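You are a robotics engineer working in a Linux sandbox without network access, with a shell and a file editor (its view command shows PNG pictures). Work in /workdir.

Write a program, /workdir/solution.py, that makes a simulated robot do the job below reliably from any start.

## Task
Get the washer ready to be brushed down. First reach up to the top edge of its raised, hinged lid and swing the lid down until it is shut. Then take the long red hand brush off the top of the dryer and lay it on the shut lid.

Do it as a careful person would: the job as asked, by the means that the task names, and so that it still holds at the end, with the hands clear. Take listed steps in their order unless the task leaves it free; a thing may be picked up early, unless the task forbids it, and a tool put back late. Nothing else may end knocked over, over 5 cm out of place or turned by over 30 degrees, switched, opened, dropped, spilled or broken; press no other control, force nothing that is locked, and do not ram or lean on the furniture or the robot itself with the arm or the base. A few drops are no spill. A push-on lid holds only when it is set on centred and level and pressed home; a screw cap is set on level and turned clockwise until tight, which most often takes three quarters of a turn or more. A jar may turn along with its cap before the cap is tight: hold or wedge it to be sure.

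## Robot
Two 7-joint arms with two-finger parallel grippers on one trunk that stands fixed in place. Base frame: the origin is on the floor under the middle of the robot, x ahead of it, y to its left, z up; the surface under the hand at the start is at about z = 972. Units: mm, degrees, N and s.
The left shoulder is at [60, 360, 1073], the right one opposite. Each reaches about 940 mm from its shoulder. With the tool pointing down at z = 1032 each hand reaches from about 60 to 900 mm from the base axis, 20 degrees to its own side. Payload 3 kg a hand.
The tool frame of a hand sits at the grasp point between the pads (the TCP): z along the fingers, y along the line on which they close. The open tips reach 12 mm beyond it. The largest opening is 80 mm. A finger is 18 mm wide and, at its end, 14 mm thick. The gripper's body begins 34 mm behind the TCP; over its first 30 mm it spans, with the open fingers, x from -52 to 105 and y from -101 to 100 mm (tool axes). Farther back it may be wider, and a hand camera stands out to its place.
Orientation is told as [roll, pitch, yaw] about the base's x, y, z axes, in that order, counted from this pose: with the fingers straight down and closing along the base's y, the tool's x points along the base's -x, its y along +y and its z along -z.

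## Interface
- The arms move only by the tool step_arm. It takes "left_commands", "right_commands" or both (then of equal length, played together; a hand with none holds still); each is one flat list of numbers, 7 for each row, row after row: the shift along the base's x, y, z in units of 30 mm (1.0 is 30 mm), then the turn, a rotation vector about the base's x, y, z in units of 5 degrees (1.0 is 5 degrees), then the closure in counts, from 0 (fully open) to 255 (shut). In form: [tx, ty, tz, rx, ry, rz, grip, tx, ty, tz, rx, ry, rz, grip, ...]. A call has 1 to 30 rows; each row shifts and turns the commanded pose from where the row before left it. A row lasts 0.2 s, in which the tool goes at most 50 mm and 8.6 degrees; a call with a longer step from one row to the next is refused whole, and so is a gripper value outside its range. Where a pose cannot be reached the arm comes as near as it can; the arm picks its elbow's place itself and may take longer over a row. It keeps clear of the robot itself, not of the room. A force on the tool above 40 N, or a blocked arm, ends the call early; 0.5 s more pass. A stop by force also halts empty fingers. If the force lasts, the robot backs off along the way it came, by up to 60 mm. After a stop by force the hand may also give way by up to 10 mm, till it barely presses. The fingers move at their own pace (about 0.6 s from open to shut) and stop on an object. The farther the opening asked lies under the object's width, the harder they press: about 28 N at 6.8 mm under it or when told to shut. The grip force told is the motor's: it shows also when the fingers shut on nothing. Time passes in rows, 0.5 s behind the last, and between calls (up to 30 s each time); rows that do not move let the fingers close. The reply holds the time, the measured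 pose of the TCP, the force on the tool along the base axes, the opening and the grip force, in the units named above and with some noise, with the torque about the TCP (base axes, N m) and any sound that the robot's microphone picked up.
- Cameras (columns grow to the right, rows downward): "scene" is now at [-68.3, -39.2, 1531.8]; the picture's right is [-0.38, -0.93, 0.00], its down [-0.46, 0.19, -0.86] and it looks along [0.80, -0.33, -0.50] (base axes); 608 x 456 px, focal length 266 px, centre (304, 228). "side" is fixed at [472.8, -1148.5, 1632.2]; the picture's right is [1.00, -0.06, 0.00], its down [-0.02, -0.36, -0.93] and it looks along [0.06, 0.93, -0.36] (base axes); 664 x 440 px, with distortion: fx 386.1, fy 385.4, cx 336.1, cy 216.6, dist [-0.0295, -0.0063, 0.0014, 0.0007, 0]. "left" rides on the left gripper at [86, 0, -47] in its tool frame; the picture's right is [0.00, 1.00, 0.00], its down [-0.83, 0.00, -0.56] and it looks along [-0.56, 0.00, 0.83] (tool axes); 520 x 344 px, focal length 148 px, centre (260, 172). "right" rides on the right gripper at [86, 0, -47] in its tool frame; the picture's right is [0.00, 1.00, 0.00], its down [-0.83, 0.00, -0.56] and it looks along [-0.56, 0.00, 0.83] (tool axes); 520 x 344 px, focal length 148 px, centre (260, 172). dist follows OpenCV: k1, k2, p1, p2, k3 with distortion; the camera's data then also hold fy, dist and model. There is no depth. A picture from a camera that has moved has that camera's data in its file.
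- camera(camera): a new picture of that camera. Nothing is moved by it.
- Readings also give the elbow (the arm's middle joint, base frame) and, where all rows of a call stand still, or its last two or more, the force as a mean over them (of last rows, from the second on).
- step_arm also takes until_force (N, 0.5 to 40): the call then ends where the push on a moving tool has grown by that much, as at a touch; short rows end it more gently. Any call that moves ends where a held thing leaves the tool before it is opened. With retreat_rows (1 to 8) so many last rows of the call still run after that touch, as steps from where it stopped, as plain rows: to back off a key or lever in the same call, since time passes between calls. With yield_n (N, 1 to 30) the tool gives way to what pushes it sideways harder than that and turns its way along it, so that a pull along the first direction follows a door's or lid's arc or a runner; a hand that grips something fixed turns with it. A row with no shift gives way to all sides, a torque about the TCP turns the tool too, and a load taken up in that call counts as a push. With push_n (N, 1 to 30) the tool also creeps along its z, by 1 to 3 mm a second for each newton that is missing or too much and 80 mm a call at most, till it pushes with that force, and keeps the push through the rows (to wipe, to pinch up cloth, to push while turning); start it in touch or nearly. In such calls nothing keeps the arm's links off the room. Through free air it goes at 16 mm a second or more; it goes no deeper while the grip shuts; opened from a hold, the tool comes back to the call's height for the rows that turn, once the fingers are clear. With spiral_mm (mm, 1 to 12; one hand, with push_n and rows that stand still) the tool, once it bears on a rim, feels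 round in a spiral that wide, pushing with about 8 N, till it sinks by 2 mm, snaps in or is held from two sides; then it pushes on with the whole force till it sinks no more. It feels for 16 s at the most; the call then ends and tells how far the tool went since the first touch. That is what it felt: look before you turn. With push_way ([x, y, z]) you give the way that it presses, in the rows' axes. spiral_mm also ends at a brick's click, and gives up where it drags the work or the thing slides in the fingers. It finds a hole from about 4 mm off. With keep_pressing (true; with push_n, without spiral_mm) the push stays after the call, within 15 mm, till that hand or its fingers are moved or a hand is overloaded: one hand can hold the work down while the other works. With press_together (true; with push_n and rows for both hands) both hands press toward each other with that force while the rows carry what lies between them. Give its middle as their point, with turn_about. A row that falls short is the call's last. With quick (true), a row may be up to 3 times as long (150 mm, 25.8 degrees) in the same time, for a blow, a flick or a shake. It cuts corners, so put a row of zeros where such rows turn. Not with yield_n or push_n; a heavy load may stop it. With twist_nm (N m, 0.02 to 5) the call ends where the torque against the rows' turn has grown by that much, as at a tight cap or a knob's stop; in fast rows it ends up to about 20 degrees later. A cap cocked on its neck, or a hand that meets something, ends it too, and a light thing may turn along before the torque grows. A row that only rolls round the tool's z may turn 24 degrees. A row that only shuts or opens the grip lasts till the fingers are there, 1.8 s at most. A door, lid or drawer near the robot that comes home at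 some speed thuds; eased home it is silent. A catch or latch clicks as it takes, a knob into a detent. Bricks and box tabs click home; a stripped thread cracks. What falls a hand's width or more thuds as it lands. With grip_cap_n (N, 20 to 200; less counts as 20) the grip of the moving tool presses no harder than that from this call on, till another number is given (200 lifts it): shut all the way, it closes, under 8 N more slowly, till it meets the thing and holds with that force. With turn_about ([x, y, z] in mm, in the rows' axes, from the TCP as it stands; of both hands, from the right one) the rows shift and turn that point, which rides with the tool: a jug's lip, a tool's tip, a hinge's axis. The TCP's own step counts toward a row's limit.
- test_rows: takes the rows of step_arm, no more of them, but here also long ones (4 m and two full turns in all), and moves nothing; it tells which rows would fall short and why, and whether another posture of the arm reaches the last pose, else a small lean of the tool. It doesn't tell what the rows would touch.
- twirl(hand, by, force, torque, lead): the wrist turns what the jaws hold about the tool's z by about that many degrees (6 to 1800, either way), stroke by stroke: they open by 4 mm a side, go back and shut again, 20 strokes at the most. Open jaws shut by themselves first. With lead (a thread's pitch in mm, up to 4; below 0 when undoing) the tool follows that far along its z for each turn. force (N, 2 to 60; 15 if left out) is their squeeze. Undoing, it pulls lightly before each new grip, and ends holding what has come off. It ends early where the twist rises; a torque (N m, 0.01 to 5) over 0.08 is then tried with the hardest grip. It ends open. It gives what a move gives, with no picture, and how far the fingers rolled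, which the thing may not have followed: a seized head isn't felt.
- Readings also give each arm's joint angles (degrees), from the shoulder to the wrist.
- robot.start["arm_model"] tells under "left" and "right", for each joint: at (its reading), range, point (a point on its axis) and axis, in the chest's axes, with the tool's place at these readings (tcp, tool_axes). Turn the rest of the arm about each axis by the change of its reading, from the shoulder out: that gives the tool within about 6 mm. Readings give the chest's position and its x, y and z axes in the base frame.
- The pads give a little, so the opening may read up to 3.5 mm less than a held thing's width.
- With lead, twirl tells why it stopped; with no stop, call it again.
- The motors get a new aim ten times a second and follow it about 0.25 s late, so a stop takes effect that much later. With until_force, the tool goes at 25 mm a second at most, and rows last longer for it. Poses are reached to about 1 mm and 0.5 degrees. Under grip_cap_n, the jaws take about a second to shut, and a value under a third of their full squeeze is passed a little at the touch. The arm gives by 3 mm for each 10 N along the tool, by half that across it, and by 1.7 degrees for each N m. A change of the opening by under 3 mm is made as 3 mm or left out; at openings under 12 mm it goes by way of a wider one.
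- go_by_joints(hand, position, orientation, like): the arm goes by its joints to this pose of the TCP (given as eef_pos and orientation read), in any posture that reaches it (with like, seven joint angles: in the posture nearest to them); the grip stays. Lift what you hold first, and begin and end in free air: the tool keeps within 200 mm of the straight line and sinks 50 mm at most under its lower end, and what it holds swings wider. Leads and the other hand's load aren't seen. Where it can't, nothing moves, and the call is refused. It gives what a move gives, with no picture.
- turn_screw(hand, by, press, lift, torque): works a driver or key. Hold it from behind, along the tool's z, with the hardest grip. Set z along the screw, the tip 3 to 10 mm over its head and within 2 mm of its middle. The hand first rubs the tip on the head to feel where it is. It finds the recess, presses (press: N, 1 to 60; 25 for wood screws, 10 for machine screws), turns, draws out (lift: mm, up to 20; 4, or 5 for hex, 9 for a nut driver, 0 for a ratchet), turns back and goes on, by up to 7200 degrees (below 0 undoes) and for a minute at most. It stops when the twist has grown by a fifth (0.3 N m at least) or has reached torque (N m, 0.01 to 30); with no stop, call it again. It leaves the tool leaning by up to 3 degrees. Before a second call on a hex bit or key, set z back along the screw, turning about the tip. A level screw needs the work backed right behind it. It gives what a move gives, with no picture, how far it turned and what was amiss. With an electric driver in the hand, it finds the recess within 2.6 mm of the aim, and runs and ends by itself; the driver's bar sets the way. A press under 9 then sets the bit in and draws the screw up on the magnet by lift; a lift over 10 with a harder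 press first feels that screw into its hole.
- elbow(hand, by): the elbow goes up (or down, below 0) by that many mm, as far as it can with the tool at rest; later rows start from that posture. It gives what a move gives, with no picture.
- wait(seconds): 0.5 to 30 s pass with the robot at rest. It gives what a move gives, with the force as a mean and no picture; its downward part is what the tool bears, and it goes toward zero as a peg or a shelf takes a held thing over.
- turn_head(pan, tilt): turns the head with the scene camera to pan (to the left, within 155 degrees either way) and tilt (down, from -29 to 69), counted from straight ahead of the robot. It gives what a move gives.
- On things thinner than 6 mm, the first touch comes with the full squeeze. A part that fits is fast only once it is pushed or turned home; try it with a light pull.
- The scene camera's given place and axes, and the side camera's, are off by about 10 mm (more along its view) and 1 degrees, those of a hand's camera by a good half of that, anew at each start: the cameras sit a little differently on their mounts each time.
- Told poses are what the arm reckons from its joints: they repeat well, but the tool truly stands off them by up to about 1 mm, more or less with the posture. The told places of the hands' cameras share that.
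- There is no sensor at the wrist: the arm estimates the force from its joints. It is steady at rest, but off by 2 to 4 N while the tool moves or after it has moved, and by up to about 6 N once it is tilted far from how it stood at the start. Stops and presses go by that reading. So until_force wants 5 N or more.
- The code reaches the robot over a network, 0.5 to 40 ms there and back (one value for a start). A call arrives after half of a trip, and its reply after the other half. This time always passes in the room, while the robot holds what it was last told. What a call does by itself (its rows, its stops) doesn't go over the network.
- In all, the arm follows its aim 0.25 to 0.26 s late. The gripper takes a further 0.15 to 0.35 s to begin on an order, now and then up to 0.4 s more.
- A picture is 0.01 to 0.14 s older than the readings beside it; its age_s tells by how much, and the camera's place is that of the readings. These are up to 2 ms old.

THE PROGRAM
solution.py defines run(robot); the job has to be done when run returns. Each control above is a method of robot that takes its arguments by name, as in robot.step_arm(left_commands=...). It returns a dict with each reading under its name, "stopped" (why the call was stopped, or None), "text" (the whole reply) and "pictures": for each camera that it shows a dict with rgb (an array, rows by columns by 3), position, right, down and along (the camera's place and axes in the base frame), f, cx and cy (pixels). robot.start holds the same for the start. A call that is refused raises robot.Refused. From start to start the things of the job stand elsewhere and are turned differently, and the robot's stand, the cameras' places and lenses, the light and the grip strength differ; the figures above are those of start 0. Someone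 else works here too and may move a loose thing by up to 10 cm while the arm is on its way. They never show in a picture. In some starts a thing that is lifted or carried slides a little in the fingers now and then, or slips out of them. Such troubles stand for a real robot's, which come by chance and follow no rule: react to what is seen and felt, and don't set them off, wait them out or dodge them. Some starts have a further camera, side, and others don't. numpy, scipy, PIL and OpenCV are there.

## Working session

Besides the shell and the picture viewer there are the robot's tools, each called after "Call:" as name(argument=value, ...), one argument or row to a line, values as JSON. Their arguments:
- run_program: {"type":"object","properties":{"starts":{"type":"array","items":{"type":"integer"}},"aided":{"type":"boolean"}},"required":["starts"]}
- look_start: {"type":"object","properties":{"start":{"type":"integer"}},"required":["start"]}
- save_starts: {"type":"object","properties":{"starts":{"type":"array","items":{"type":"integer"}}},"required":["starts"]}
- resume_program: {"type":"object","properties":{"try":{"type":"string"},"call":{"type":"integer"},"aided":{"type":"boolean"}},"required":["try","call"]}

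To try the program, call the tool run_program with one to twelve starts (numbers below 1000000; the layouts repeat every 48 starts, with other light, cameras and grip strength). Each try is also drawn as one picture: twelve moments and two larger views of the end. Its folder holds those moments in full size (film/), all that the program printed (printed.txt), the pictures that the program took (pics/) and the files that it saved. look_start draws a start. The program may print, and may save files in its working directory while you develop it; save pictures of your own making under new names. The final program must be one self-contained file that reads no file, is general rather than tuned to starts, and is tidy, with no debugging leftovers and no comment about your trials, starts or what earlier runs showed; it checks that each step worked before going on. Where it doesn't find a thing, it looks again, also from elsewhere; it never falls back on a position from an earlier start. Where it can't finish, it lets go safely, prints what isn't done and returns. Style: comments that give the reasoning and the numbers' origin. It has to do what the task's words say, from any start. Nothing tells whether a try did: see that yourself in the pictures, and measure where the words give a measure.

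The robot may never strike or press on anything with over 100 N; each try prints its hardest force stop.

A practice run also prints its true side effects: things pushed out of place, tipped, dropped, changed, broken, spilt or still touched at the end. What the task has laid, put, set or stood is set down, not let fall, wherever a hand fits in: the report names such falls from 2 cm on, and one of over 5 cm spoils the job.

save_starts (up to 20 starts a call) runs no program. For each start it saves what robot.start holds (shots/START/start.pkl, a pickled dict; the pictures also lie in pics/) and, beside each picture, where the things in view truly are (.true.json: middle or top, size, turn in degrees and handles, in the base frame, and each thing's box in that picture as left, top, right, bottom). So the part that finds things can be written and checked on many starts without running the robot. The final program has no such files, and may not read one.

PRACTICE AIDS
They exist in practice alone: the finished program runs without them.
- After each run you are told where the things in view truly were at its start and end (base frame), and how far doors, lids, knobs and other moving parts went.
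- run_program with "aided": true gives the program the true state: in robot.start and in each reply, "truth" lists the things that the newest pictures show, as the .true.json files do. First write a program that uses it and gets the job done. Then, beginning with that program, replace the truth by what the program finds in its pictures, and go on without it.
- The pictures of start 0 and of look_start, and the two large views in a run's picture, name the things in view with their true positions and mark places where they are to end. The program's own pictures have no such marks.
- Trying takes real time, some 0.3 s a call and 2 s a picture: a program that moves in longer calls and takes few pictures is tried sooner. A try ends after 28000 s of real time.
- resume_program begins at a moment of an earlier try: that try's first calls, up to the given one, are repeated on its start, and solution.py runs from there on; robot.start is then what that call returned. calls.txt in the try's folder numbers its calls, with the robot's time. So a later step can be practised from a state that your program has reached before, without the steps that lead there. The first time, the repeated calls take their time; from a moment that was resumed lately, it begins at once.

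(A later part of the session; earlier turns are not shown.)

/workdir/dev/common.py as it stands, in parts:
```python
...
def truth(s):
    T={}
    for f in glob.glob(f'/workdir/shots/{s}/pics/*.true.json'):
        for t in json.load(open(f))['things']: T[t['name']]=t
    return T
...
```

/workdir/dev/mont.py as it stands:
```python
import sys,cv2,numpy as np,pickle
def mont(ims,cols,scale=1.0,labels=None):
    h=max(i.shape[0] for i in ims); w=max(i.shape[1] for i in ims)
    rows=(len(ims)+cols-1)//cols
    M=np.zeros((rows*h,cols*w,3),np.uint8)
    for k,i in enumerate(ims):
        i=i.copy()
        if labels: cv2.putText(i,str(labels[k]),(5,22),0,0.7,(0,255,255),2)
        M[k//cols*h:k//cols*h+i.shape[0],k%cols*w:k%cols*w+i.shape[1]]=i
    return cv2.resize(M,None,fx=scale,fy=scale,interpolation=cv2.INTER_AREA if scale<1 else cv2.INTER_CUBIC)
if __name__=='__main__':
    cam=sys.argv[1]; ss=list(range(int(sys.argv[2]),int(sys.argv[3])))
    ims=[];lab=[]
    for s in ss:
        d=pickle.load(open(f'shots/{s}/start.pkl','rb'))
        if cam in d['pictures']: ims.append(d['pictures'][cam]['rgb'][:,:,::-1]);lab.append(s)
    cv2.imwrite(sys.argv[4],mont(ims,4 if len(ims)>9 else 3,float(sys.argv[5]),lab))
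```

```bash
cd /workdir; cat dev/p3_washer.py dev/p4_brush.py
```

```text
# ----------------------------------------------------------------------------- the washer

# The machines' shapes were measured from pictures and by touch. Washer axes: the origin is the
# middle of the hinge, x points to the back, y along the hinge to the left, z up.
TOP = 972.0                            # height of the tops, as the task gives it
HINGE_RISE = 12.0                      # the hinge's axis lies this far above the tops
TOPS_X, TOPS_Y = (-600.0, 90.0), (-1090.0, 280.0)  # from the dryer, on the right, across the lid
DRYER_X, DRYER_Y = (-430.0, 70.0), (-1050.0, -390.0)  # the flat part of the dryer's top
SOAP_HEIGHT = 30.0                     # a bar of soap lies on the dryer
RIM_X, RIM_Y, RIM_Z = (-394.0, -13.3), (-242.0, 255.6), -38.8  # lower rim of the dark opening
# On the lid, r runs from the hinge to the free edge and n from its middle plane outward.
LID_LENGTH, LID_HALF_WIDTH, LID_FACE = 402.0, 278.0, 8.0
LIP_R, LIP_N = 416.0, -2.0             # lower edge of the lip, which is 220 mm wide
BUMPERS = ((382.1, -10.2, 243.5), (382.1, -10.2, -248.5))  # r, n, y of two black dots inside


class Washer:
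    """The washer's place: the middle of its hinge and its turn about the vertical."""

    def __init__(self, hinge, yaw):
        self.hinge, self.yaw, self.axes = np.array(hinge, float), yaw, turn(Z, yaw)
        self.top = self.hinge[2] - HINGE_RISE
        self.lid_top = self.hinge[2] + LID_FACE
        # The soap's sides as rows of (outward x, outward y, offset); nowhere until it is seen.
        self.soap = np.array([[0, 0, np.inf]])

    def at(self, local):
        return self.hinge + np.asarray(local, float) @ self.axes.T

    def local(self, points):
        return (points - self.hinge) @ self.axes

    def has_on_top(self, point):
        x, y, _ = self.local(point)
        return TOPS_X[0] < x < TOPS_X[1] and TOPS_Y[0] < y < TOPS_Y[1]

    def lid_margin(self, points):
        """How far inside the shut lid's outline the points lie; below 0 they are off it."""
        x, y, _ = np.moveaxis(self.local(points), -1, 0)
        return np.min([-x, LID_LENGTH + x, LID_HALF_WIDTH - np.abs(y)], axis=0)

    def surface(self, points):
        """Height of what lies under the points once the lid is shut. The soap counts 4 mm wider
        than it looks, which is about how well it is placed."""
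        on_soap = np.all(points[..., :2] @ self.soap[:, :2].T + self.soap[:, 2] < 4, axis=-1)
        return np.where(self.lid_margin(points) > 0, self.lid_top, self.top + SOAP_HEIGHT * on_soap)

    def on_lid(self, angle, r, n, y):
        """Base-frame point of the lid when it stands open by the angle."""
        cos, sin = np.cos(np.radians(angle)), np.sin(np.radians(angle))
        return self.at(np.stack(np.broadcast_arrays(n * sin - r * cos, y, n * cos + r * sin), -1))


def search_opening(view):
    """Look all over the tops' plane for the opening, a dark rectangle in a bright frame.
    Returns (washer, score); the score is the brightness step at the second weakest side."""
    cell, probe = 5.0, 4  # mm a cell; the step is taken over 20 mm to either side of an edge
    xs, ys = np.arange(-100, 1400, cell), np.arange(-1100, 1100, cell)
    grid = corners(xs, ys, [TOP + HINGE_RISE + RIM_Z]).reshape(len(xs), len(ys), 3)
    deep, wide = (int(round((span[1] - span[0]) / cell)) for span in (RIM_X, RIM_Y))
    best = (-np.inf, None, 0.0)
    for yaw in range(-24, 25, 3):
        pixels = view.project(grid @ turn(Z, yaw).T)
        flat = np.where(view.inside(pixels), sample(view.shade, pixels), np.nan)
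        sides = []
        for axis, across, along in ((0, deep, wide), (1, wide, deep)):
            step = np.nan_to_num(np.roll(flat, -probe, axis) - np.roll(flat, probe, axis))
            size = (along, 3) if axis == 0 else (3, along)
            rise = cv2.blur(np.clip(step, -0.6, 0.6), size)
            sides += [np.roll(rise, -(across // 2), axis), -np.roll(rise, across // 2, axis)]
        sides = np.sort(sides, axis=0)
        total = sides.sum(axis=0) + sides[0] + sides[1]  # weak sides count twice
        peak = np.unravel_index(np.argmax(total), total.shape)
        if total[peak] > best[0]:
            hinge = turn(Z, yaw) @ (grid[peak] - [np.mean(RIM_X), np.mean(RIM_Y), RIM_Z])
            best = (total[peak], Washer(hinge, yaw), sides[1][peak])
    return best[1:]


def fit_opening(view, washer):
    """Lay the rim on its edges in a picture from above. The rim's known size gives the height.
    Returns (washer, share of the rim's points that lie within a pixel of an edge)."""
    xs, ys = (np.linspace(*span, 27)[1:-1] for span in (RIM_X, RIM_Y))
    rim = np.vstack([corners(RIM_X, ys, [RIM_Z]), corners(xs, RIM_Y, [RIM_Z])])
    outward = np.vstack([corners((-1, 1), 0 * ys, [0]), corners(0 * xs, (-1, 1), [0])])
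    state = np.r_[washer.hinge, washer.yaw, 0, 0, 0]  # the last three turn the camera

    def project(state, points=rim):
        return view.project(Washer(state[:3], state[3]).at(points), view.mount + np.r_[0, 0, 0, state[4:]])

    for reach in (9, 4, 2):  # pixels searched to either side of the rim
        pixels = project(state)
        normals = (project(state, rim + np.cross(outward, Z)) - pixels)[:, ::-1] * [1, -1]
        normals *= np.sum((project(state, rim + outward) - pixels) * normals, axis=1, keepdims=True)
        normals /= np.linalg.norm(normals, axis=1, keepdims=True) + 1e-9
        probes = pixels[:, None] + np.arange(-reach, reach, 0.1)[:, None] * normals[:, None]
        steps = sample(view.shade, probes + normals[:, None]) - sample(view.shade, probes - normals[:, None])
        edges = probes[np.arange(len(rim)), steps.argmax(axis=1)]
        seen = view.inside(edges) & (steps.max(axis=1) > 0.12)

        def misfit(state):  # a third of a degree on the mount weighs as much as a pixel
            return np.r_[np.sum((project(state) - edges) * normals, axis=1)[seen], 3 * state[4:]]

        state = least_squares(misfit, state, loss="soft_l1", f_scale=0.4).x
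    return Washer(state[:3], state[3]), np.sum(np.abs(misfit(state)[:-3]) < 1) / len(rim)


def find_lid_angle(view, washer):
    """The angle at which both bumpers fall on dark dots. Returns (angle, the weaker dot's depth)."""
    ring = cv2.circle(np.zeros((11, 11), np.uint8), (5, 5), 5, 1)
    dots = cv2.erode(view.shade, ring) - view.shade  # how much darker than all that is around it
    # The hinge and the camera may be some mm off, and a camera that is turned a little shifts
    # the two dots unequally along the lid. The angle shows in how far apart they are.
    angles, slack = np.arange(75, 108, 0.2), np.arange(-12, 12.5, 0.5)
    angle, across, along = np.meshgrid(angles, slack, slack, indexing="ij")
    depths = np.array([sample(dots, view.project(washer.on_lid(angle, r + along, n, y + across))).max(axis=2)
                       for r, n, y in BUMPERS])
    best = np.unravel_index(np.argmax(depths.sum(axis=0) + depths.min(axis=0)), depths.shape[1:])
    return angles[best[0]], depths.min(axis=0)[best]


# ------------------------------------------------------------------------------ the brush

def loft(*sections):
    """Corners of a convex body from (x, half width, bottom, top) cross sections."""
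    angles = np.radians(np.arange(22.5, 360, 45))
    ring = np.stack([0 * angles, np.cos(angles), np.sin(angles)], -1) / np.cos(angles[0])
    return np.vstack([[x, 0, (low + high) / 2] + ring * [0, half, (high - low) / 2]
                      for x, half, low, high in sections])


# The brush in its own axes, measured from pictures at close range: it stands on its bristles,
# and x runs from the middle of its length toward the head.
HEAD = loft((-17, 15, 43, 60), (-12, 17, 43, 60), (100, 17, 43, 60), (141, 13.5, 43, 60))
HANDLE = loft((-141, 7, 61, 69), (-106, 10.5, 54, 73), (8, 11, 48, 66))
BRISTLES = np.vstack([corners((-6, 130), (-12, 12), [43]), corners((-11, 132), (-20, 20), [0])])
BRUSH_HALF_LENGTH = 142.0
BALANCE_X = 35.0  # about where it balances
# Head and bristles make a block, 36 wide and 62 high, over this span in x and with this middle.
BLOCK_X, BLOCK_MIDDLE = (-12.0, 135.0), np.array([0, 0, 31.0])
# For each roll that the brush can rest in: how far its underside lies below the block's middle.
UNDERSIDE_X = (-141, -110, -18, -12, 8, 12, 142)
UNDERSIDES = {0: (-30, -23, -19, 31, 31, 31, 31), 90: (7, 11, 11, 18, 18, 18, 18),
              180: (38, 44, 37, 36, 35, 29, 29)}


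class Brush:
    """The brush at rest on the machines, where it may also lean on the shut lid or the soap. The
    yaw is the way that its head points; it stands at a roll of 0, or lies at 90, -90 or 180."""

    def __init__(self, washer, x, y, yaw, roll):
        self.yaw, self.roll, self.axes = yaw, roll, turn(Z, yaw)
        self.foot = np.array([x, y, washer.top])
        xs = np.linspace(-BRUSH_HALF_LENGTH, BRUSH_HALF_LENGTH, 48)
        # Its weight lies along the handle and the head, 29 and 18 mm over the block's middle.
        spine = np.c_[xs, 0 * xs, np.where(xs < BLOCK_X[0], 29, 18)] @ turn(X, roll).T
        support = washer.surface(self.at(spine)) + np.interp(xs, UNDERSIDE_X, UNDERSIDES[abs(roll)])
        # It settles at the tilt that brings its balance point lowest.
        tilts = np.linspace(-20, 20, 81)
        slopes = np.sin(np.radians(tilts))
        heights = (support + np.outer(slopes, xs)).max(axis=1)
        best = np.argmin(heights - slopes * BALANCE_X)
        self.middle, self.tilt = np.array([x, y, heights[best]]), tilts[best]
        self.own_axes = self.axes @ turn(Y, self.tilt) @ turn(X, roll)

    def at(self, local):
        """Base-frame points from level axes under the brush."""
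        return self.foot + np.asarray(local, float) @ self.axes.T

    def on_brush(self, own):
        """Base-frame points from the brush's own axes."""
        return self.middle + (own - BLOCK_MIDDLE) @ self.own_axes.T

    def outline(self):
        return self.on_brush(np.vstack([HEAD, HANDLE, BRISTLES]))


def soap_colour(view):
    """Patches of a full yellow. Bristles are paler, and reach it only in specks."""
    red, green, blue = np.moveaxis(cv2.GaussianBlur(view.rgb, (0, 0), 1), -1, 0)
    yellow = (green - blue > 0.31 * (green + 10)) & (green > 0.7 * red) & (green < 1.1 * red)
    yellow = cv2.morphologyEx(np.uint8(yellow) * view.clear, cv2.MORPH_OPEN, np.ones((5, 5), np.uint8))
    _, labels = cv2.connectedComponents(yellow)
    return yellow * (np.bincount(labels.ravel()) > 120)[labels]


def note_soap(view, washer):
    """Note the soap's outline: where the dryer looks yellow both at the height of the soap's top
    and at its foot. The brush may hide a part of it, so an outline that agrees is kept."""
    yellow = soap_colour(view)
    points = washer.at(corners(np.arange(*DRYER_X, 3), np.arange(*DRYER_Y, 3), [-HINGE_RISE]))
    for height in (0, SOAP_HEIGHT):
        pixels = view.project(points + height * Z)
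        points = points[view.inside(pixels) & (sample(yellow, pixels) > 0)]
    if len(points) > 0:  # the bar is 106 mm across its corners; specks farther off are not of it
        points = points[np.linalg.norm(points - np.median(points, axis=0), axis=1) < 100]
    if len(points) > 100 and np.mean(washer.surface(points) > washer.top) < 0.85:
        washer.soap = ConvexHull(points[:, :2]).equations


def brush_colours(view):
    """How red and how bristly each pixel looks, from 0 to 1. Wood and the orange rack are told
    from red by their green. Bristles are straw coloured or show as thin dark lines, and between
    them the head's shaded underside is a dull red."""
    red, green, blue = np.moveaxis(view.rgb, -1, 0)
    plastic = np.clip(((red - green) / (red + 10) - 0.2) / 0.35, 0, 1) * (green - blue < 0.2 * red)
    red, green, blue = np.moveaxis(cv2.GaussianBlur(view.rgb, (0, 0), 1), -1, 0)
    straw = np.clip(((green - blue) / (green + 10) - 0.1) / 0.12, 0, 1)
    gaps = np.ones((7, 7), np.uint8)  # wider than a bristle or the gap between two tufts
    lines = np.clip(cv2.morphologyEx(view.shade, cv2.MORPH_BLACKHAT, gaps) / 0.2 - 1, 0, 1)
    dull = np.clip(((red - green) / (red + 10) - 0.06) / 0.08, 0, 1) * (red < 0.6 * np.median(red))
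    bristly = np.max([straw, lines, dull], axis=0) * (red - green < 0.35 * red)
    bristly = cv2.morphologyEx(bristly, cv2.MORPH_CLOSE, gaps)
    return np.stack([plastic, bristly * (1 - soap_colour(view))], -1) * view.clear[..., None]


def silhouette(parts, corner, shape):
    """How much of each pixel of a window the convex parts cover; drawn three times as fine."""
    fine = np.zeros((3 * shape[0], 3 * shape[1]), np.float32)
    for pixels in parts:
        ahead = pixels[pixels[:, 0] > -9999]
        if len(ahead) > 2:
            cv2.fillConvexPoly(fine, cv2.convexHull(np.int32(3 * (ahead - corner) + 1.5)), 1)
    return cv2.resize(fine, shape[::-1], interpolation=cv2.INTER_AREA)


def overlap(view, colours, brush):
    """Shared over joint area of the brush's colours in the picture and the brush as drawn.
    Straw colour beside the bristles does not count against it: that may be soap or wood."""
    parts = [view.project(brush.on_brush(part)) for part in (HEAD, HANDLE, BRISTLES)]
    left, top = np.maximum(np.vstack(parts).min(axis=0) - 20, 0).astype(int)
    right, bottom = np.maximum(np.vstack(parts).max(axis=0) + 20, 0).astype(int)
    clear = view.clear[top:bottom, left:right]
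    if clear.size == 0:
        return 0.0
    red, straw = np.moveaxis(colours[top:bottom, left:right], -1, 0)
    body, bristles = (silhouette(some, [left, top], clear.shape) * clear for some in (parts[:2], parts[2:]))
    # Seen from the bristles' side, the body shows between them; from the other, it hides them.
    if (view.origin - brush.on_brush(43 * Z)) @ brush.own_axes[:, 2] > 0:
        bristles *= 1 - body
    bare = body * (1 - bristles)
    # Ragged bristles tell less than sharp red edges: they count half, and never for much more in all.
    weight = min(0.5, (bare.sum() + 100) / (bristles.sum() + 1))
    shared = np.minimum(bare, red) + weight * np.minimum(bristles, straw + red * body)
    joint = np.maximum(bare, red * (1 - body * bristles)) + weight * bristles
    return shared.sum() / (joint.sum() + 40)  # a few dozen pixels alone must not give a good score


def fit_brush(view, colours, washer, guess, rounds=120):
    """Shift and turn the guess until it covers the colours best. Returns (brush, overlap)."""
    def moved(change):
        x, y, _ = guess.at([change[0], change[1], 0])
        return Brush(washer, x, y, guess.yaw + change[2], guess.roll)

    simplex = np.vstack([np.zeros(3), np.diag([12.0, 5.0, 3.0])])
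    fit = minimize(lambda change: -overlap(view, colours, moved(change)), np.zeros(3), method="Nelder-Mead",
                   options={"initial_simplex": simplex, "maxfev": rounds, "xatol": 0.2, "fatol": 0.002})
    return moved(fit.x), -fit.fun


def search_brush(view, washer, last=None):
    """Look for the brush on both tops, in each way that it can rest, and where it was last seen.
    Returns (brush, overlap)."""
    note_soap(view, washer)
    colours, cell = brush_colours(view), 4.0
    xs, ys = np.arange(*TOPS_X, cell), np.arange(*TOPS_Y, cell)
    grid = washer.at(corners(xs, ys, [0]))
    fits = [] if last is None else [fit_brush(view, colours, washer, last, rounds=25)]
    for roll in (0, 90, -90, 180):
        middle = Brush(washer, 0, 0, 0, roll).on_brush(HANDLE).mean(axis=0) - washer.top * Z
        grid[:, 2] = washer.surface(grid) + middle[2]
        pixels = view.project(grid)
        flat = (view.inside(pixels, 0) & (sample(colours[..., 0], pixels) > 0.5)).reshape(len(xs), len(ys))
        _, labels = cv2.connectedComponents(np.uint8(flat))
        areas = np.bincount(labels.ravel())[1:] * cell ** 2
        for label in np.argsort(-areas)[:2]:
            if areas[label] < 600:  # a quarter of the handle
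                continue
            points = grid[labels.ravel() == label + 1, :2]
            centre = points.mean(axis=0)
            axis = np.linalg.svd(points - centre, full_matrices=False)[2][0]
            along = (points - centre) @ axis
            # Either end may be cut off or hidden, and either may be the head.
            for shift, sign in itertools.product(
                    (along.min() + BRUSH_HALF_LENGTH, along.max() - BRUSH_HALF_LENGTH), (1, -1)):
                yaw = np.degrees(np.arctan2(sign * axis[1], sign * axis[0]))
                x, y = centre + shift * axis - (turn(Z, yaw) @ (middle[1] * Y))[:2]
                fits.append(fit_brush(view, colours, washer, Brush(washer, x, y, yaw, roll), rounds=25))
    fits = [fit_brush(view, colours, washer, guess) for guess, _ in sorted(fits, key=lambda fit: -fit[1])[:4]]
    # Red things beyond the machines or at the picture's border must not pass for it.
    fits = [(brush, score) for brush, score in fits
            if washer.has_on_top(brush.at(BALANCE_X * X)) and view.inside(view.project(brush.middle))]
    return max(fits, key=lambda fit: fit[1], default=(None, 0.0))
```

```bash
cd /workdir; cat dev/p5_lid.py; cat dev/build.sh; cat dev/common.py; cat dev/t12.py
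```

```text
# ----------------------------------------------------------------------- shutting the lid

OPENING_SCORE = 0.4  # two thirds of the full step of 0.6, which a dark hole in a white top gives
RIM_SHARE = 0.6      # most of the rim has to lie on edges; the fingers and glare hide some


def locate_washer(robot, left, right):
    """Find the washer roughly from afar, then measure it with the left hand over its opening."""
    first = [View(robot.start["pictures"]["scene"]), hand_view(left, robot.start["pictures"]["left"], True)]
    for view in itertools.chain(first, head_views(robot)):
        rough, score = search_opening(view)
        if score < OPENING_SCORE:
            continue
        go_to_lookout(right, rough, DRYER_LOOKOUT)  # out of the lid's way
        for place in ((-275, 60, 290), (-300, -20, 330)):  # from here the whole rim is in view
            left.swing_to(left.within_reach(rough.at(place), rough.axes @ DOWN), rough.axes @ DOWN)
            above = hand_view(left, calibrate=True)
            washer, share = fit_opening(above, search_opening(above)[0])
            if share > RIM_SHARE:
                return washer
    raise GiveUp("the washer's opening was not found")


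def measure_lid(arm, washer):
    """The angle of the raised lid, from in front of its top edge; None if it is not up."""
    attitude = washer.axes @ turn(Y, -60) @ DOWN
    for place in ((-170, 40, 380), (-230, -20, 390)):
        arm.swing_to(washer.at(place), attitude)
        angle, depth = find_lid_angle(hand_view(arm, calibrate=True), washer)
        if depth > 0.15:  # the bumpers are about 0.4 darker than the lid around them
            return angle
    return None


class LidHold:
    """Poses of an open hand that has the lid's lip between its fingers, one above the other.

    The upper finger hooks over the lip and draws the lid off its rest. From some 85 degrees
    on the lid tips forward by its own weight and lies on the lower finger, which eases it
    down. The slope is the angle of the fingers below the level.
    """

    DEPTH = 23.0  # mm of finger beyond the lip's edge: midway between the tip and the palm
    CAGE = 52.0   # an opening that leaves the lid some 20 mm of play between the slanted fingers

    def __init__(self, washer, y, last_slope):
        self.washer, self.y, self.last_slope = washer, y, last_slope

    def pose(self, angle, slope, across, opening=OPEN):
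        attitude = self.washer.axes @ turn(Y, slope - 90) @ turn(Z, -90) @ DOWN
        edge = self.washer.on_lid(angle, LIP_R, LIP_N, self.y)
        return edge + attitude @ [0, across, self.DEPTH - TIP], attitude, opening

    def hooked(self, angle, press):
        """The upper pad lies on the lip's edge, or that many mm into it."""
        return self.pose(angle, 30, -OPEN / 2 - press)

    def carried(self, angle, slope, opening=OPEN):
        """The lid lies on the lower finger: on its tip while the lid is the steeper of the two,
        else with the lip or, 14 mm behind that, its own edge. It is 6 mm thicker below the lip."""
        lean = np.radians(angle - slope)
        if lean > 0:
            below = (6 + self.DEPTH * np.sin(lean)) / np.cos(lean)
        else:
            below = max(0, 14 * np.sin(lean) + 6 * np.cos(lean))
        return self.pose(angle, slope, opening / 2 - below, opening)

    def approach(self, angle):
        position, attitude, _ = self.hooked(angle, -18)
        return [(position - 150 * self.washer.axes[:, 0], attitude), (position, attitude)]

    def pull(self, angle):
        return [self.hooked(step, 3) for step in np.linspace(angle - 3, min(82, angle - 6), 3)]

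    def tip_over(self):
        """The hand turns until its fingers lie along the lid. They narrow, and the upper pad
        leaves the lip only so far that its tip stays 15 mm inside the lip's arc: a lid that
        lags is then drawn along, and the finger cannot come down on its edge."""
        steps = ((79, 38, 0), (74, 48, 8), (67, 56, 26))  # lid angle, slope, gap over the lip
        return ([self.pose(angle, slope, gap - self.CAGE / 2, self.CAGE) for angle, slope, gap in steps]
                + [self.carried(60, 60, self.CAGE)])

    def lower(self):
        """Down to where the lid is 1 degree over its catch and the finger clear of the ledge."""
        return [self.carried(angle, self.last_slope) for angle in (50, 40, 30, 20, 12, 6, 3.2)]


def plan_hold(arm, washer, angle):
    """A place on the lip and a last slope with which the arm can follow the whole swing.

    The lid ends close to the shoulder, so a place to the side is easier on the elbow. Below
    a slope of 55 degrees the gripper's body would come down on the washer's front.
    """
    places = sorted((85, -85), key=lambda y: abs(arm.shoulder[1] - 200 - washer.at([0, y, 0])[1]))
    for last_slope, y in itertools.product((57, 62, 68), places):
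        hold = LidHold(washer, y, last_slope)
        way = hold.approach(angle) + hold.pull(angle) + hold.tip_over() + hold.lower()
        joints = arm.posture(*way[0])
        if joints is not None and arm.follows(way, joints):
            return hold
    raise GiveUp("the arm cannot follow the lid's swing")


def swing_lid(arm, washer, angle):
    """Take the lid by its top edge and ease it down. Returns whether it came along."""
    hold = plan_hold(arm, washer, angle)
    front, above = hold.approach(angle)
    forward = washer.axes[:, 0]
    arm.swing_to(*front)
    if arm.move(above, speed=100):
        arm.move(front, speed=100)
        return False
    # The lip's height is known to some 3 mm, so within 12 mm the finger either bears on it or
    # has begun to draw the lid forward, which takes too little force to be felt.
    arm.move(hold.hooked(angle, 12), until_force=8)
    arm.move(*hold.pull(angle), speed=35, rest=2)
    arm.move(*hold.tip_over(), speed=60, spin=15)

    # With the fingers along the lid, a pinch tells whether it lies between them: it is 16 mm thick.
    arm.move(hold.carried(60, 60, 16), speed=25)
    arm.set_opening(0)
    held = 6 < arm.width < 25
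    arm.set_opening(16)
    arm.move(hold.carried(60, 60), speed=25)
    if not held:
        arm.shift(-120 * forward + 40 * Z, speed=80)
        return False

    way = hold.lower()
    if arm.move(*way[:-2], speed=110) or arm.move(*way[-2:], speed=40):
        raise GiveUp(f"the lid was blocked on its way down: {arm.reply['stopped']}")
    arm.shift(-35 * forward, speed=25)  # the finger slides out and the lid sinks on its catch
    arm.shift(-10 * forward + 100 * Z)
    return True


def press_lid(arm, washer):
    """The lid waits on its catch, 13 mm up at the front. Press it home with the shut finger
    tips, then feel its height. Returns whether it is shut."""
    attitude = washer.axes @ turn(Z, -90) @ DOWN
    y = np.clip(washer.local(arm.position)[1], -85, 85)
    shut = washer.on_lid(0, LID_LENGTH - 30, LID_FACE, y) + TIP * Z
    arm.swing_to(shut + 130 * Z, attitude)
    arm.move((shut + 30 * Z, attitude, 0), rest=2)
    is_shut = False
    for force in (20, 32, 36):  # a catch takes up to about 25 N
        # The arm gives 3 mm for 10 N, which is what the aim below the lid allows for.
        arm.move((shut - 0.3 * force * Z, attitude), speed=12, until_force=force)
        arm.move((shut + 24 * Z, attitude), speed=60)
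        touched = arm.move((shut - 10 * Z, attitude), speed=12, until_force=6)
        is_shut = bool(touched) and abs(arm.position[2] - shut[2]) < 6.5
        if is_shut or not touched:
            break
    arm.move((shut + 30 * Z, attitude), (shut + 160 * Z, attitude, OPEN), rest=2)
    return is_shut


def opening_shows(arm, washer):
    """Whether the dark opening is still to be seen from above, that is, the lid is still up."""
    arm.swing_to(washer.at([-330, 60, 330]), washer.axes @ DOWN)
    return fit_opening(hand_view(arm), washer)[1] > RIM_SHARE


def shut_lid(arm, washer):
    for _ in range(4):
        angle = measure_lid(arm, washer)
        is_down = not opening_shows(arm, washer) if angle is None else swing_lid(arm, washer, angle)
        if is_down and press_lid(arm, washer):
            return
    raise GiveUp("the lid did not shut")
#!/bin/bash
cd /workdir
cat dev/p1_motion.py dev/p2_view.py dev/p3_washer.py dev/p4_brush.py dev/p5_lid.py dev/p6_job.py > dev/final.py
cp dev/final.py solution.py
for f in "$@"; do cat dev/$f.py >> solution.py; done
python3 -m py_compile solution.py && wc -l solution.py; rm -rf __pycache__
import pickle,json,glob,sys,time
sys.path.insert(0,'/workdir/dev')
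from mont import mont
def truth(s):
    T={}
    for f in glob.glob(f'/workdir/shots/{s}/pics/*.true.json'):
        for t in json.load(open(f))['things']: T[t['name']]=t
    return T
def start(s): return pickle.load(open(f'/workdir/shots/{s}/start.pkl','rb'))
def code(*parts):
    g={}
    exec(compile(''.join(open(f'/workdir/dev/{p}.py').read() for p in parts),'sol','exec'),g)
    return g
def loadpic(f):
    import cv2
    c=json.load(open(f[:-4]+'.json'));c['rgb']=cv2.imread(f)[:,:,::-1];return c
from common import *
from multiprocessing import Pool
globals().update(code('p1_motion','p2_view','p3_washer','p4_brush','p5_lid','p6_job'))
np.set_printoptions(precision=0,suppress=True,linewidth=200)
E=lambda v:Rotation.from_matrix(v@DOWN).as_euler('xyz',degrees=True)
def one(k):
    rng=np.random.default_rng(k);s=k%32
    class Rb: start=start(s)
    L,R=Arm(Rb,'left'),Arm(Rb,'right');T=truth(s);W=Washer(T['washer lid']['pivot'],0)
    B=T['hand brush'];c=np.array(B['centre']);d=c-np.array(B['handles'][0]);yaw=np.degrees(np.arctan2(d[1],d[0]))
    mode=sys.argv[1];a=rng.uniform(0,7);off=np.array([np.cos(a),np.sin(a),0])
    if mode=='moved': c=c+100*off*rng.uniform(.5,1);roll=0;yaw+=rng.uniform(-15,15)
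    else:
        t=rng.uniform();c=c+t*(W.at([-200,0,0])-c)+70*off;roll=rng.choice([0,90,-90,180]);yaw+=rng.uniform(-60,60)*min(1,3*t)
    b=Brush(W,c[0],c[1],yaw,roll);o=W.local(b.outline())
    if np.any(o[:,0]>np.where(o[:,1]>-365,42,87)): return None
    arm=L if W.local(b.foot)[1]>-LID_HALF_WIDTH and b.foot[1]>0 else R
    t=time.time()
    try: g,w=plan_move(arm,W,b,0);err=''
    except GiveUp as e: g=None;err=str(e)
    if g is None: return f"FAIL s{s} {arm.name} {b.foot} loc{W.local(b.foot)[:2]} yaw{yaw:.0f} r{roll} dist{np.linalg.norm((b.at(35*X)-arm.shoulder)[:2]):.0f} n{len(list(itertools.islice(grasps(arm,W,b,0),3)))} {err} {time.time()-t:.0f}s"
    return time.time()-t
with Pool(4) as P: r=[x for x in P.map(one,range(int(sys.argv[2]))) if x is not None]
ok=[x for x in r if not isinstance(x,str)];print(len(ok),'of',len(r),'max t',max(ok))
for x in r:
    if isinstance(x,str): print(x)
```

Call:
save_starts(
  starts=[32,33,34,35,36,37,38,39,40,41,42,43,44,45,46,47],
)

```text
shots/32: start.pkl, pics/000_scene.true.json, pics/000_right.true.json, pics/000_left.true.json, pics/000_side.true.json
shots/33: start.pkl, pics/000_scene.true.json, pics/000_right.true.json, pics/000_left.true.json, pics/000_side.true.json
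shots/34: start.pkl, pics/000_scene.true.json, pics/000_right.true.json, pics/000_left.true.json, pics/000_side.true.json
shots/35: start.pkl, pics/000_scene.true.json, pics/000_right.true.json, pics/000_left.true.json, pics/000_side.true.json
shots/36: start.pkl, pics/000_scene.true.json, pics/000_right.true.json, pics/000_left.true.json, pics/000_side.true.json
shots/37: start.pkl, pics/000_scene.true.json, pics/000_right.true.json, pics/000_left.true.json, pics/000_side.true.json
shots/38: start.pkl, pics/000_scene.true.json, pics/000_right.true.json, pics/000_left.true.json, pics/000_side.true.json
shots/39: start.pkl, pics/000_scene.true.json, pics/000_right.true.json, pics/000_left.true.json, pics/000_side.true.json
shots/40: start.pkl, pics/000_scene.true.json, pics/000_right.true.json, pics/000_left.true.json, pics/000_side.true.json
shots/41: start.pkl, pics/000_scene.true.json, pics/000_right.true.json, pics/000_left.true.json, pics/000_side.true.json
shots/42: start.pkl, pics/000_scene.true.json, pics/000_right.true.json, pics/000_left.true.json, pics/000_side.true.json
shots/43: start.pkl, pics/000_scene.true.json, pics/000_right.true.json, pics/000_left.true.json, pics/000_side.true.json
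shots/44: start.pkl, pics/000_scene.true.json, pics/000_right.true.json, pics/000_left.true.json, pics/000_side.true.json
shots/45: start.pkl, pics/000_scene.true.json, pics/000_right.true.json, pics/000_left.true.json, pics/000_side.true.json
shots/46: start.pkl, pics/000_scene.true.json, pics/000_right.true.json, pics/000_left.true.json, pics/000_side.true.json
shots/47: start.pkl, pics/000_scene.true.json, pics/000_right.true.json, pics/000_left.true.json, pics/000_side.true.json
```

```bash
cd /workdir; ls runs/039_start45 runs/039_start45/* | head -60; cat runs/039_start45/printed.txt; cd dev; cat > t13.py <<'E'
from common import *
import numpy as np
for s in range(48):
    T=truth(s)
    try:
        B=T['hand brush'];c=np.array(B['centre']);d=c-np.array(B['handles'][0]);yaw=np.degrees(np.arctan2(d[1],d[0]))
        print(s,np.round(T['washer lid']['pivot']),np.round(c),round(yaw),[ (k,np.round(v['centre']).tolist()) for k,v in T.items() if 'soap' in k])
    except Exception as e: print(s,'ERR',e,list(T))
E
python3 t13.py
```

```text
runs/039_start45/calls.txt
runs/039_start45/film.png
runs/039_start45/printed.txt
runs/039_start45/solution.py

runs/039_start45:
calls.txt
film
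film.png
pics
printed.txt
solution.py

runs/039_start45/film:
00_0s.png
01_5s.png
02_11s.png
03_19s.png
04_25s.png
05_32s.png
06_32s.png
07_38s.png
08_45s.png
09_52s.png
10_63s.png
11_64s.png

runs/039_start45/pics:
000_left.json
000_left.png
000_right.json
000_right.png
000_scene.json
000_scene.png
000_side.json
000_side.png
004_left.json
004_left.png
006_left.json
006_left.png
034_right.json
034_right.png
Not done: the lid is shut, but the brush is not laid on it (GiveUp: the brush lies out of reach).
0 [788.  50. 984.] [ 607. -532. 1011.] 19 []
1 [788.  50. 984.] [ 661. -484. 1011.] -1 []
2 [788.  50. 984.] [ 506. -493. 1011.] 173 [('laundry soap bar', [610.0, -650.0, 987.0])]
3 [838.  50. 984.] [ 845. -502. 1011.] 124 [('laundry soap bar', [647.0, -650.0, 987.0])]
4 [888. 350. 984.] [ 575. -257. 1011.] 87 [('laundry soap bar', [650.0, -506.0, 987.0])]
5 [788.   0. 984.] [ 670. -689. 1011.] 47 []
6 [888. 250. 984.] [ 854. -242. 1011.] -104 [('laundry soap bar', [650.0, -362.0, 987.0])]
7 [888. 350. 984.] [ 863. -394. 1011.] 75 [('laundry soap bar', [650.0, -489.0, 987.0])]
8 [788.  50. 984.] [ 704. -730. 1011.] -115 []
9 [788. 250. 984.] [ 477. -243. 1011.] 2 [('laundry soap bar', [708.0, -450.0, 987.0])]
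10 [888. 250. 984.] [ 851. -211. 1011.] 152 [('laundry soap bar', [650.0, -481.0, 987.0])]
11 [838. 300. 984.] [ 698. -164. 1011.] -35 [('laundry soap bar', [600.0, -489.0, 987.0])]
12 [888. 250. 984.] [ 761. -241. 1011.] -92 [('laundry soap bar', [650.0, -382.0, 987.0])]
13 [838. 200. 984.] [ 618. -404. 1011.] 38 [('laundry soap bar', [600.0, -643.0, 987.0])]
14 [788.  50. 984.] [ 535. -483. 1011.] -36 [('laundry soap bar', [592.0, -650.0, 987.0])]
15 [788.  50. 984.] [ 507. -448. 1011.] 42 [('laundry soap bar', [550.0, -619.0, 987.0])]
16 [788.  50. 984.] [ 550. -523. 1011.] 159 [('laundry soap bar', [646.0, -650.0, 987.0])]
17 [838. 100. 984.] [ 620. -338. 1011.] 3 [('laundry soap bar', [600.0, -542.0, 987.0])]
18 [838. 400. 984.] [ 792. -397. 1011.] 46 [('laundry soap bar', [600.0, -410.0, 987.0])]
19 [788.  50. 984.] [ 648. -480. 1011.] 136 []
20 [838. 400. 984.] [ 568. -350. 1011.] 168 [('laundry soap bar', [600.0, -500.0, 987.0])]
21 [788.  50. 984.] [ 648. -435. 1011.] 38 []
22 [788.  50. 984.] [ 522. -461. 1011.] -171 [('laundry soap bar', [550.0, -581.0, 987.0])]
23 [788.  50. 984.] [ 534. -514. 1011.] 116 []
24 [788.  50. 984.] [ 438. -439. 1011.] -119 [('laundry soap bar', [519.0, -650.0, 987.0])]
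25 [838. 300. 984.] [ 769. -307. 1011.] 70 [('laundry soap bar', [600.0, -357.0, 987.0])]
26 [838.  50. 984.] [ 531. -458. 1011.] -133 []
27 [888. 250. 984.] [ 583. -246. 1011.] -175 [('laundry soap bar', [650.0, -403.0, 987.0])]
28 [788. 250. 984.] [ 802. -266. 1011.] -120 [('laundry soap bar', [550.0, -521.0, 987.0])]
29 [888. 250. 984.] [ 818. -294. 1011.] 1 [('laundry soap bar', [650.0, -374.0, 987.0])]
30 [788.  50. 984.] [ 469. -601. 1011.] 44 [('laundry soap bar', [638.0, -650.0, 987.0])]
31 [788.  50. 984.] [ 764. -485. 1011.] -59 []
32 [788. -50. 984.] [ 582. -658. 1011.] -65 []
33 [788.  50. 984.] [ 733. -606. 1011.] 132 [('laundry soap bar', [550.0, -586.0, 987.0])]
34 [888. 350. 984.] [ 577. -325. 1011.] 133 [('laundry soap bar', [650.0, -501.0, 987.0])]
35 [888. 250. 984.] [ 700. -279. 1011.] 161 [('laundry soap bar', [650.0, -603.0, 987.0])]
36 [788.   0. 984.] [ 756. -509. 1011.] -33 []
37 [788. 150. 984.] [ 762. -356. 1011.] 51 [('laundry soap bar', [550.0, -451.0, 987.0])]
38 [838.  50. 984.] [ 664. -547. 1011.] 3 []
39 [838.  50. 984.] [ 447. -448. 1011.] -101 [('laundry soap bar', [600.0, -610.0, 987.0])]
40 [888. 250. 984.] [ 599. -243. 1011.] -55 [('laundry soap bar', [608.0, -450.0, 987.0])]
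41 [788.   0. 984.] [ 567. -444. 1011.] 1 []
42 [838. 200. 984.] [ 652. -331. 1011.] 163 [('laundry soap bar', [772.0, -500.0, 987.0])]
43 [838. 300. 984.] [ 514. -241. 1011.] 14 [('laundry soap bar', [777.0, -400.0, 987.0])]
44 [788.  50. 984.] [ 742. -430. 1011.] -26 []
45 [688. 550. 984.] [ 660. -228. 1011.] 171 [('laundry soap bar', [450.0, -211.0, 987.0])]
46 [888. 250. 984.] [ 729. -269. 1011.] 142 [('laundry soap bar', [845.0, -450.0, 987.0])]
47 [788.   0. 984.] [ 679. -680. 1011.] 79 []
```

View /workdir/runs/039_start45/film.png

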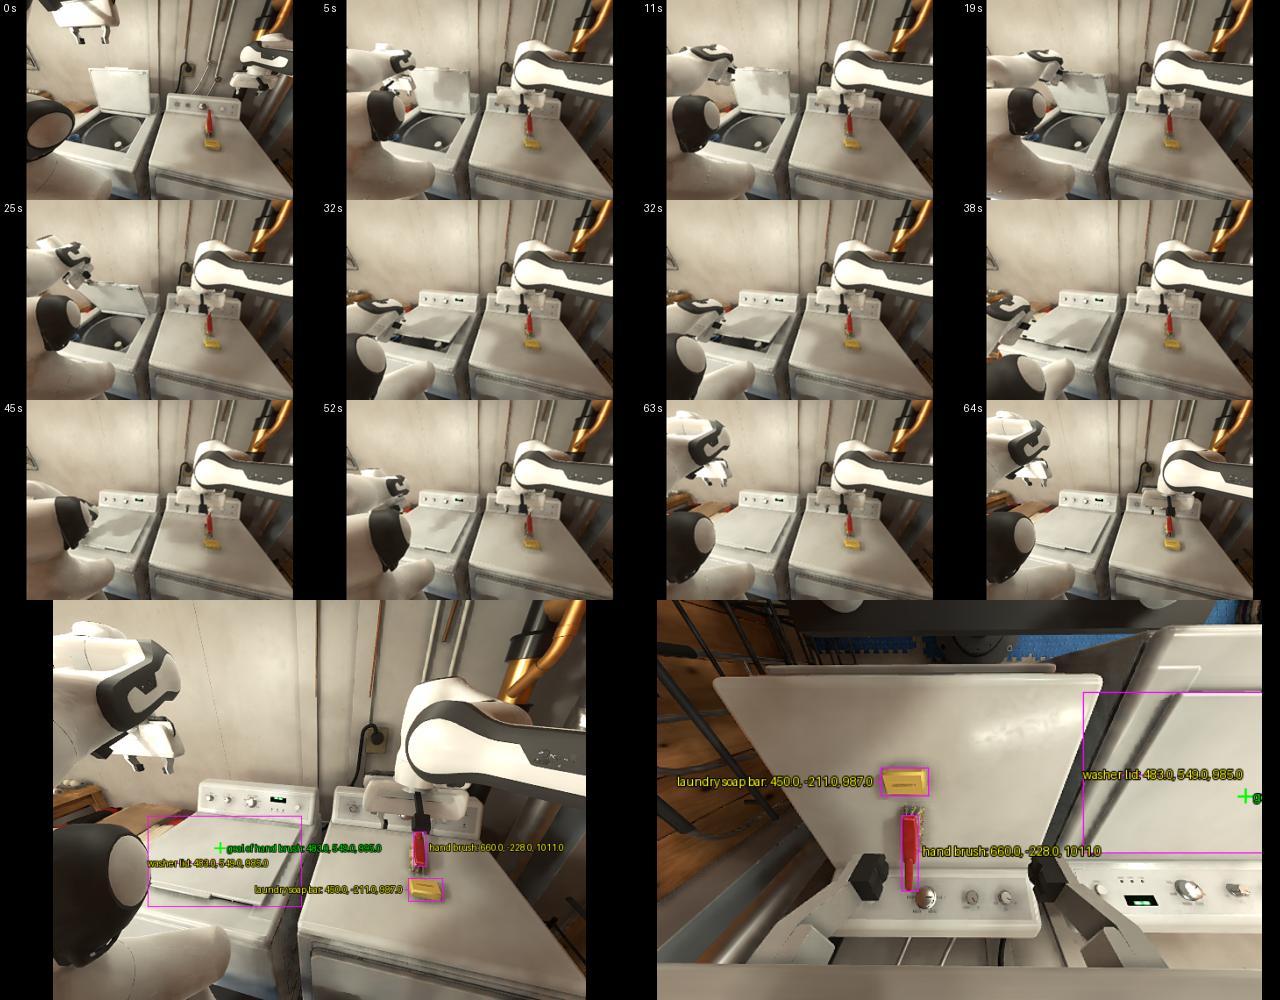

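View /workdir/runs/039_start38/film.png

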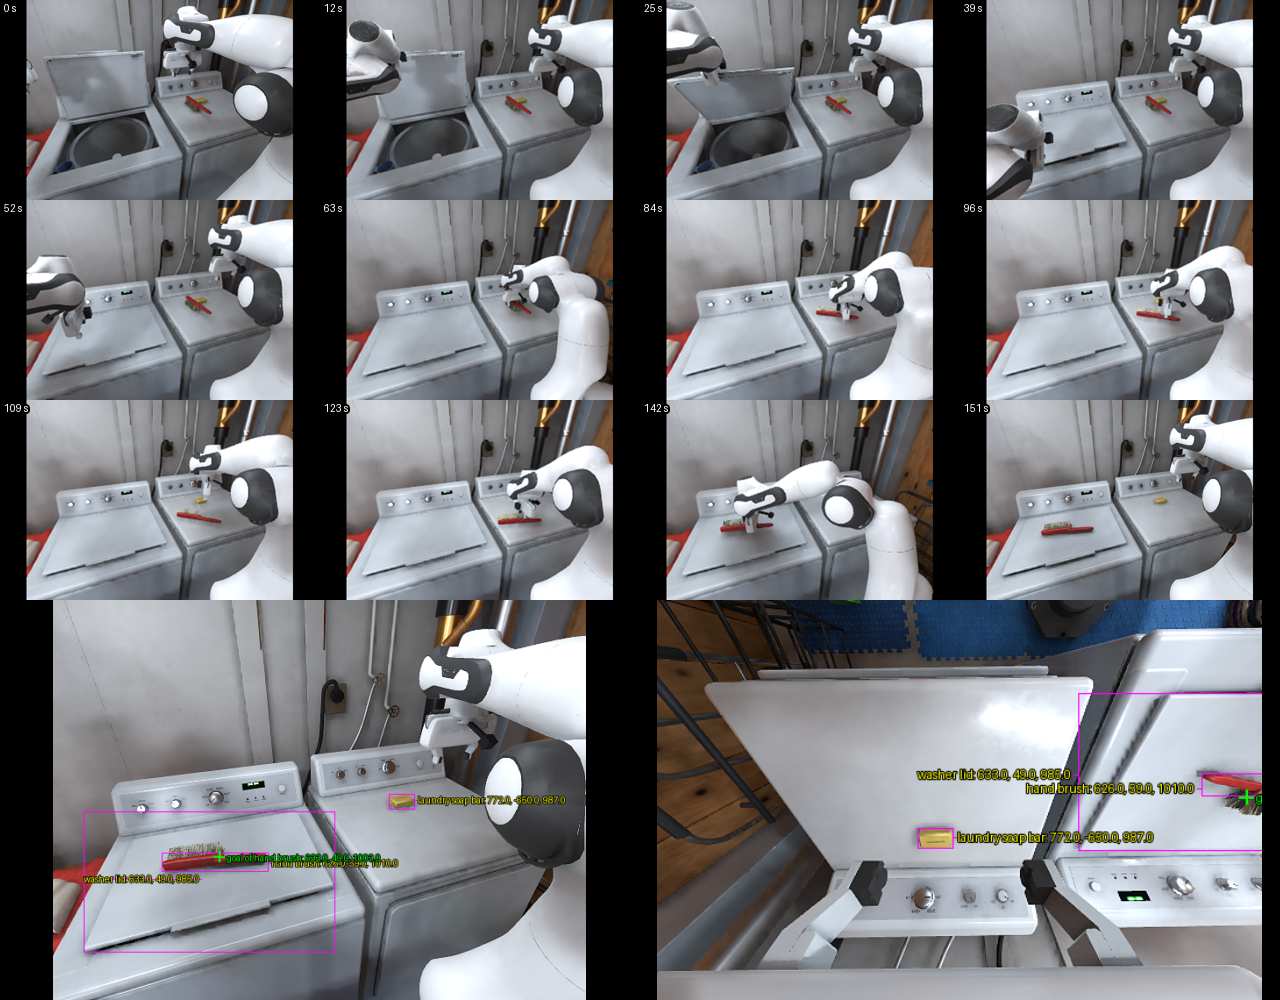

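```bash
cd /workdir; cut -c1-170 runs/039_start38/calls.txt | tail -62; cat dev/dbg.py; cat dev/rep.py
```

```text
29 60.1 s step_arm
30 60.1 s camera
31 62.5 s step_arm
32 65.0 s step_arm
33 66.2 s step_arm
34 70.0 s step_arm
35 71.1 s step_arm
36 72.5 s step_arm
37 74.6 s step_arm
38 74.6 s camera
39 77.0 s go_by_joints
40 77.1 s camera
41 80.0 s step_arm
42 80.0 s camera
43 81.4 s step_arm
44 83.7 s step_arm
45 85.3 s step_arm
46 86.6 s step_arm
47 87.8 s step_arm
48 89.1 s step_arm
49 91.4 s step_arm
50 91.4 s camera
51 93.2 s go_by_joints
52 93.2 s camera
53 96.1 s step_arm
54 96.1 s camera
55 97.5 s step_arm
56 99.8 s step_arm
57 101.2 s step_arm
58 102.5 s step_arm
59 103.6 s step_arm
60 105.1 s step_arm
61 107.5 s step_arm
62 107.5 s camera
63 109.3 s go_by_joints
64 109.3 s camera
65 112.3 s step_arm
66 112.3 s camera
67 113.7 s step_arm
68 116.0 s step_arm
69 117.4 s step_arm
70 118.5 s step_arm
71 120.3 s step_arm
72 121.4 s step_arm
73 122.7 s step_arm
74 125.1 s step_arm
75 125.1 s camera
76 126.9 s go_by_joints
77 126.9 s camera
78 129.7 s step_arm
79 129.7 s camera
80 131.1 s step_arm
81 133.4 s step_arm
82 134.7 s step_arm
83 135.9 s step_arm
84 141.6 s step_arm
85 143.6 s step_arm
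86 145.0 s step_arm
87 147.5 s step_arm
88 147.5 s camera
89 148.9 s go_by_joints
90 150.8 s go_by_joints


# ---- development only
import time as _t
_LOG=open('log.txt','w') if __name__!='offline' else None
np.set_printoptions(precision=1,suppress=True,linewidth=220)
def _show(v):
    if isinstance(v,np.ndarray) and v.ndim==2 and v.shape!=(3,3): return f"pts{len(v)}"
    if isinstance(v,Washer): return f"W({v.hinge},{v.yaw:.2f})"
    if isinstance(v,Brush): return f"B({v.foot},{v.yaw:.1f},{v.roll}) "
    if isinstance(v,LidHold): return f"Hold({v.y},{v.last_slope})"
    if isinstance(v,np.ndarray) and v.shape==(3,3): return str(Rotation.from_matrix(v@DOWN).as_euler('xyz',degrees=True).round())
    if isinstance(v,(tuple,list)): return '('+', '.join(_show(x) for x in v)+')'
    if isinstance(v,(float,np.floating)): return f"{v:.2f}"
    return str(v)
def _wrap(name):
    f=globals()[name]
    def g(*a,**k):
        t=_t.process_time();r=f(*a,**k)
        if not(name=='fit_brush' and _DEPTH[0]): print(f"{name} -> {_show(r)} [{_t.process_time()-t:.1f}s]",file=_LOG,flush=True)
        return r
    globals()[name]=g
_DEPTH=[0]
_sb=search_brush
def search_brush(*a):
    _DEPTH[0]=1
    try: return _sb(*a)
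    finally: _DEPTH[0]=0
for _n in 'search_opening fit_opening find_lid_angle find_mount plan_hold swing_lid press_lid search_brush fit_brush plan_move set_down carry'.split(): _wrap(_n)
def _wrapm(name):
    f=getattr(Arm,name)
    def g(self,*a,**k):
        r=f(self,*a,**k);L=self.reply
        ex=[l for l in L['text'].split('\n') if l.startswith('heard')]
        print(f"  {L['clock']} {self.name} {name} {self.position} err{self.position-self.aim[0]} F{L[self.name+'_contact_force']} w{self.width} q{self.joints.round().astype(int)} {(L['stopped'] or '')[:110]} {ex or ''}",file=_LOG,flush=True)
        return r
    setattr(Arm,name,g)
_wrapm('move');_wrapm('swing_to')
import sys,glob,re,os
# compact report of the logs of one run
for d in sorted(glob.glob(f'/workdir/runs/{sys.argv[1]}_*'),key=lambda d:int(d.split('start')[-1])):
    L=open(d+'/log.txt').read().split('\n');o=[];worst=0;lid=True
    for l in L:
        m=re.match(r'(\w+) -> (.*) \[[\d.]+s\]$',l)
        e=re.search(r'err\[([^\]]*)\]',l)
        if e and lid: worst=max(worst,sum(float(x)**2 for x in e.group(1).split())**.5)
        if m:
            n,v=m.groups();v=re.sub(r'\s+',' ',v)
            if n=='find_lid_angle':o.append('ang'+v)
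            elif n=='swing_lid':o.append(f'swing:{v[0]} err{worst:.0f}');lid=False
            elif n in('press_lid','carry'):o.append(n+':'+v[0])
            elif n in('search_brush','fit_brush'):
                k=re.findall(r'-?\d+\.?\d*',v)
                o.append(n[0].upper()+(f"{float(k[0]):.0f},{float(k[1]):.0f},{float(k[3]):.0f}{'' if k[4]=='0' else 'r'+k[4]}:{k[5][1:]}" if len(k)>5 else '-'))
        elif l.startswith('TRUTH'): o.append('\n  '+re.sub(r'array|\s+',' ',l[6:]))
        elif 'heard' in l: o.append('<'+l.split()[0]+' '+l[l.index('heard'):][7:-2]+'>')
        if 'stopped' in l and 'as was asked' not in l: o.append('!!'+l.split()[0]+l[l.index('hand):'):][6:40])
    print(os.path.basename(d)[4:],*o)
```

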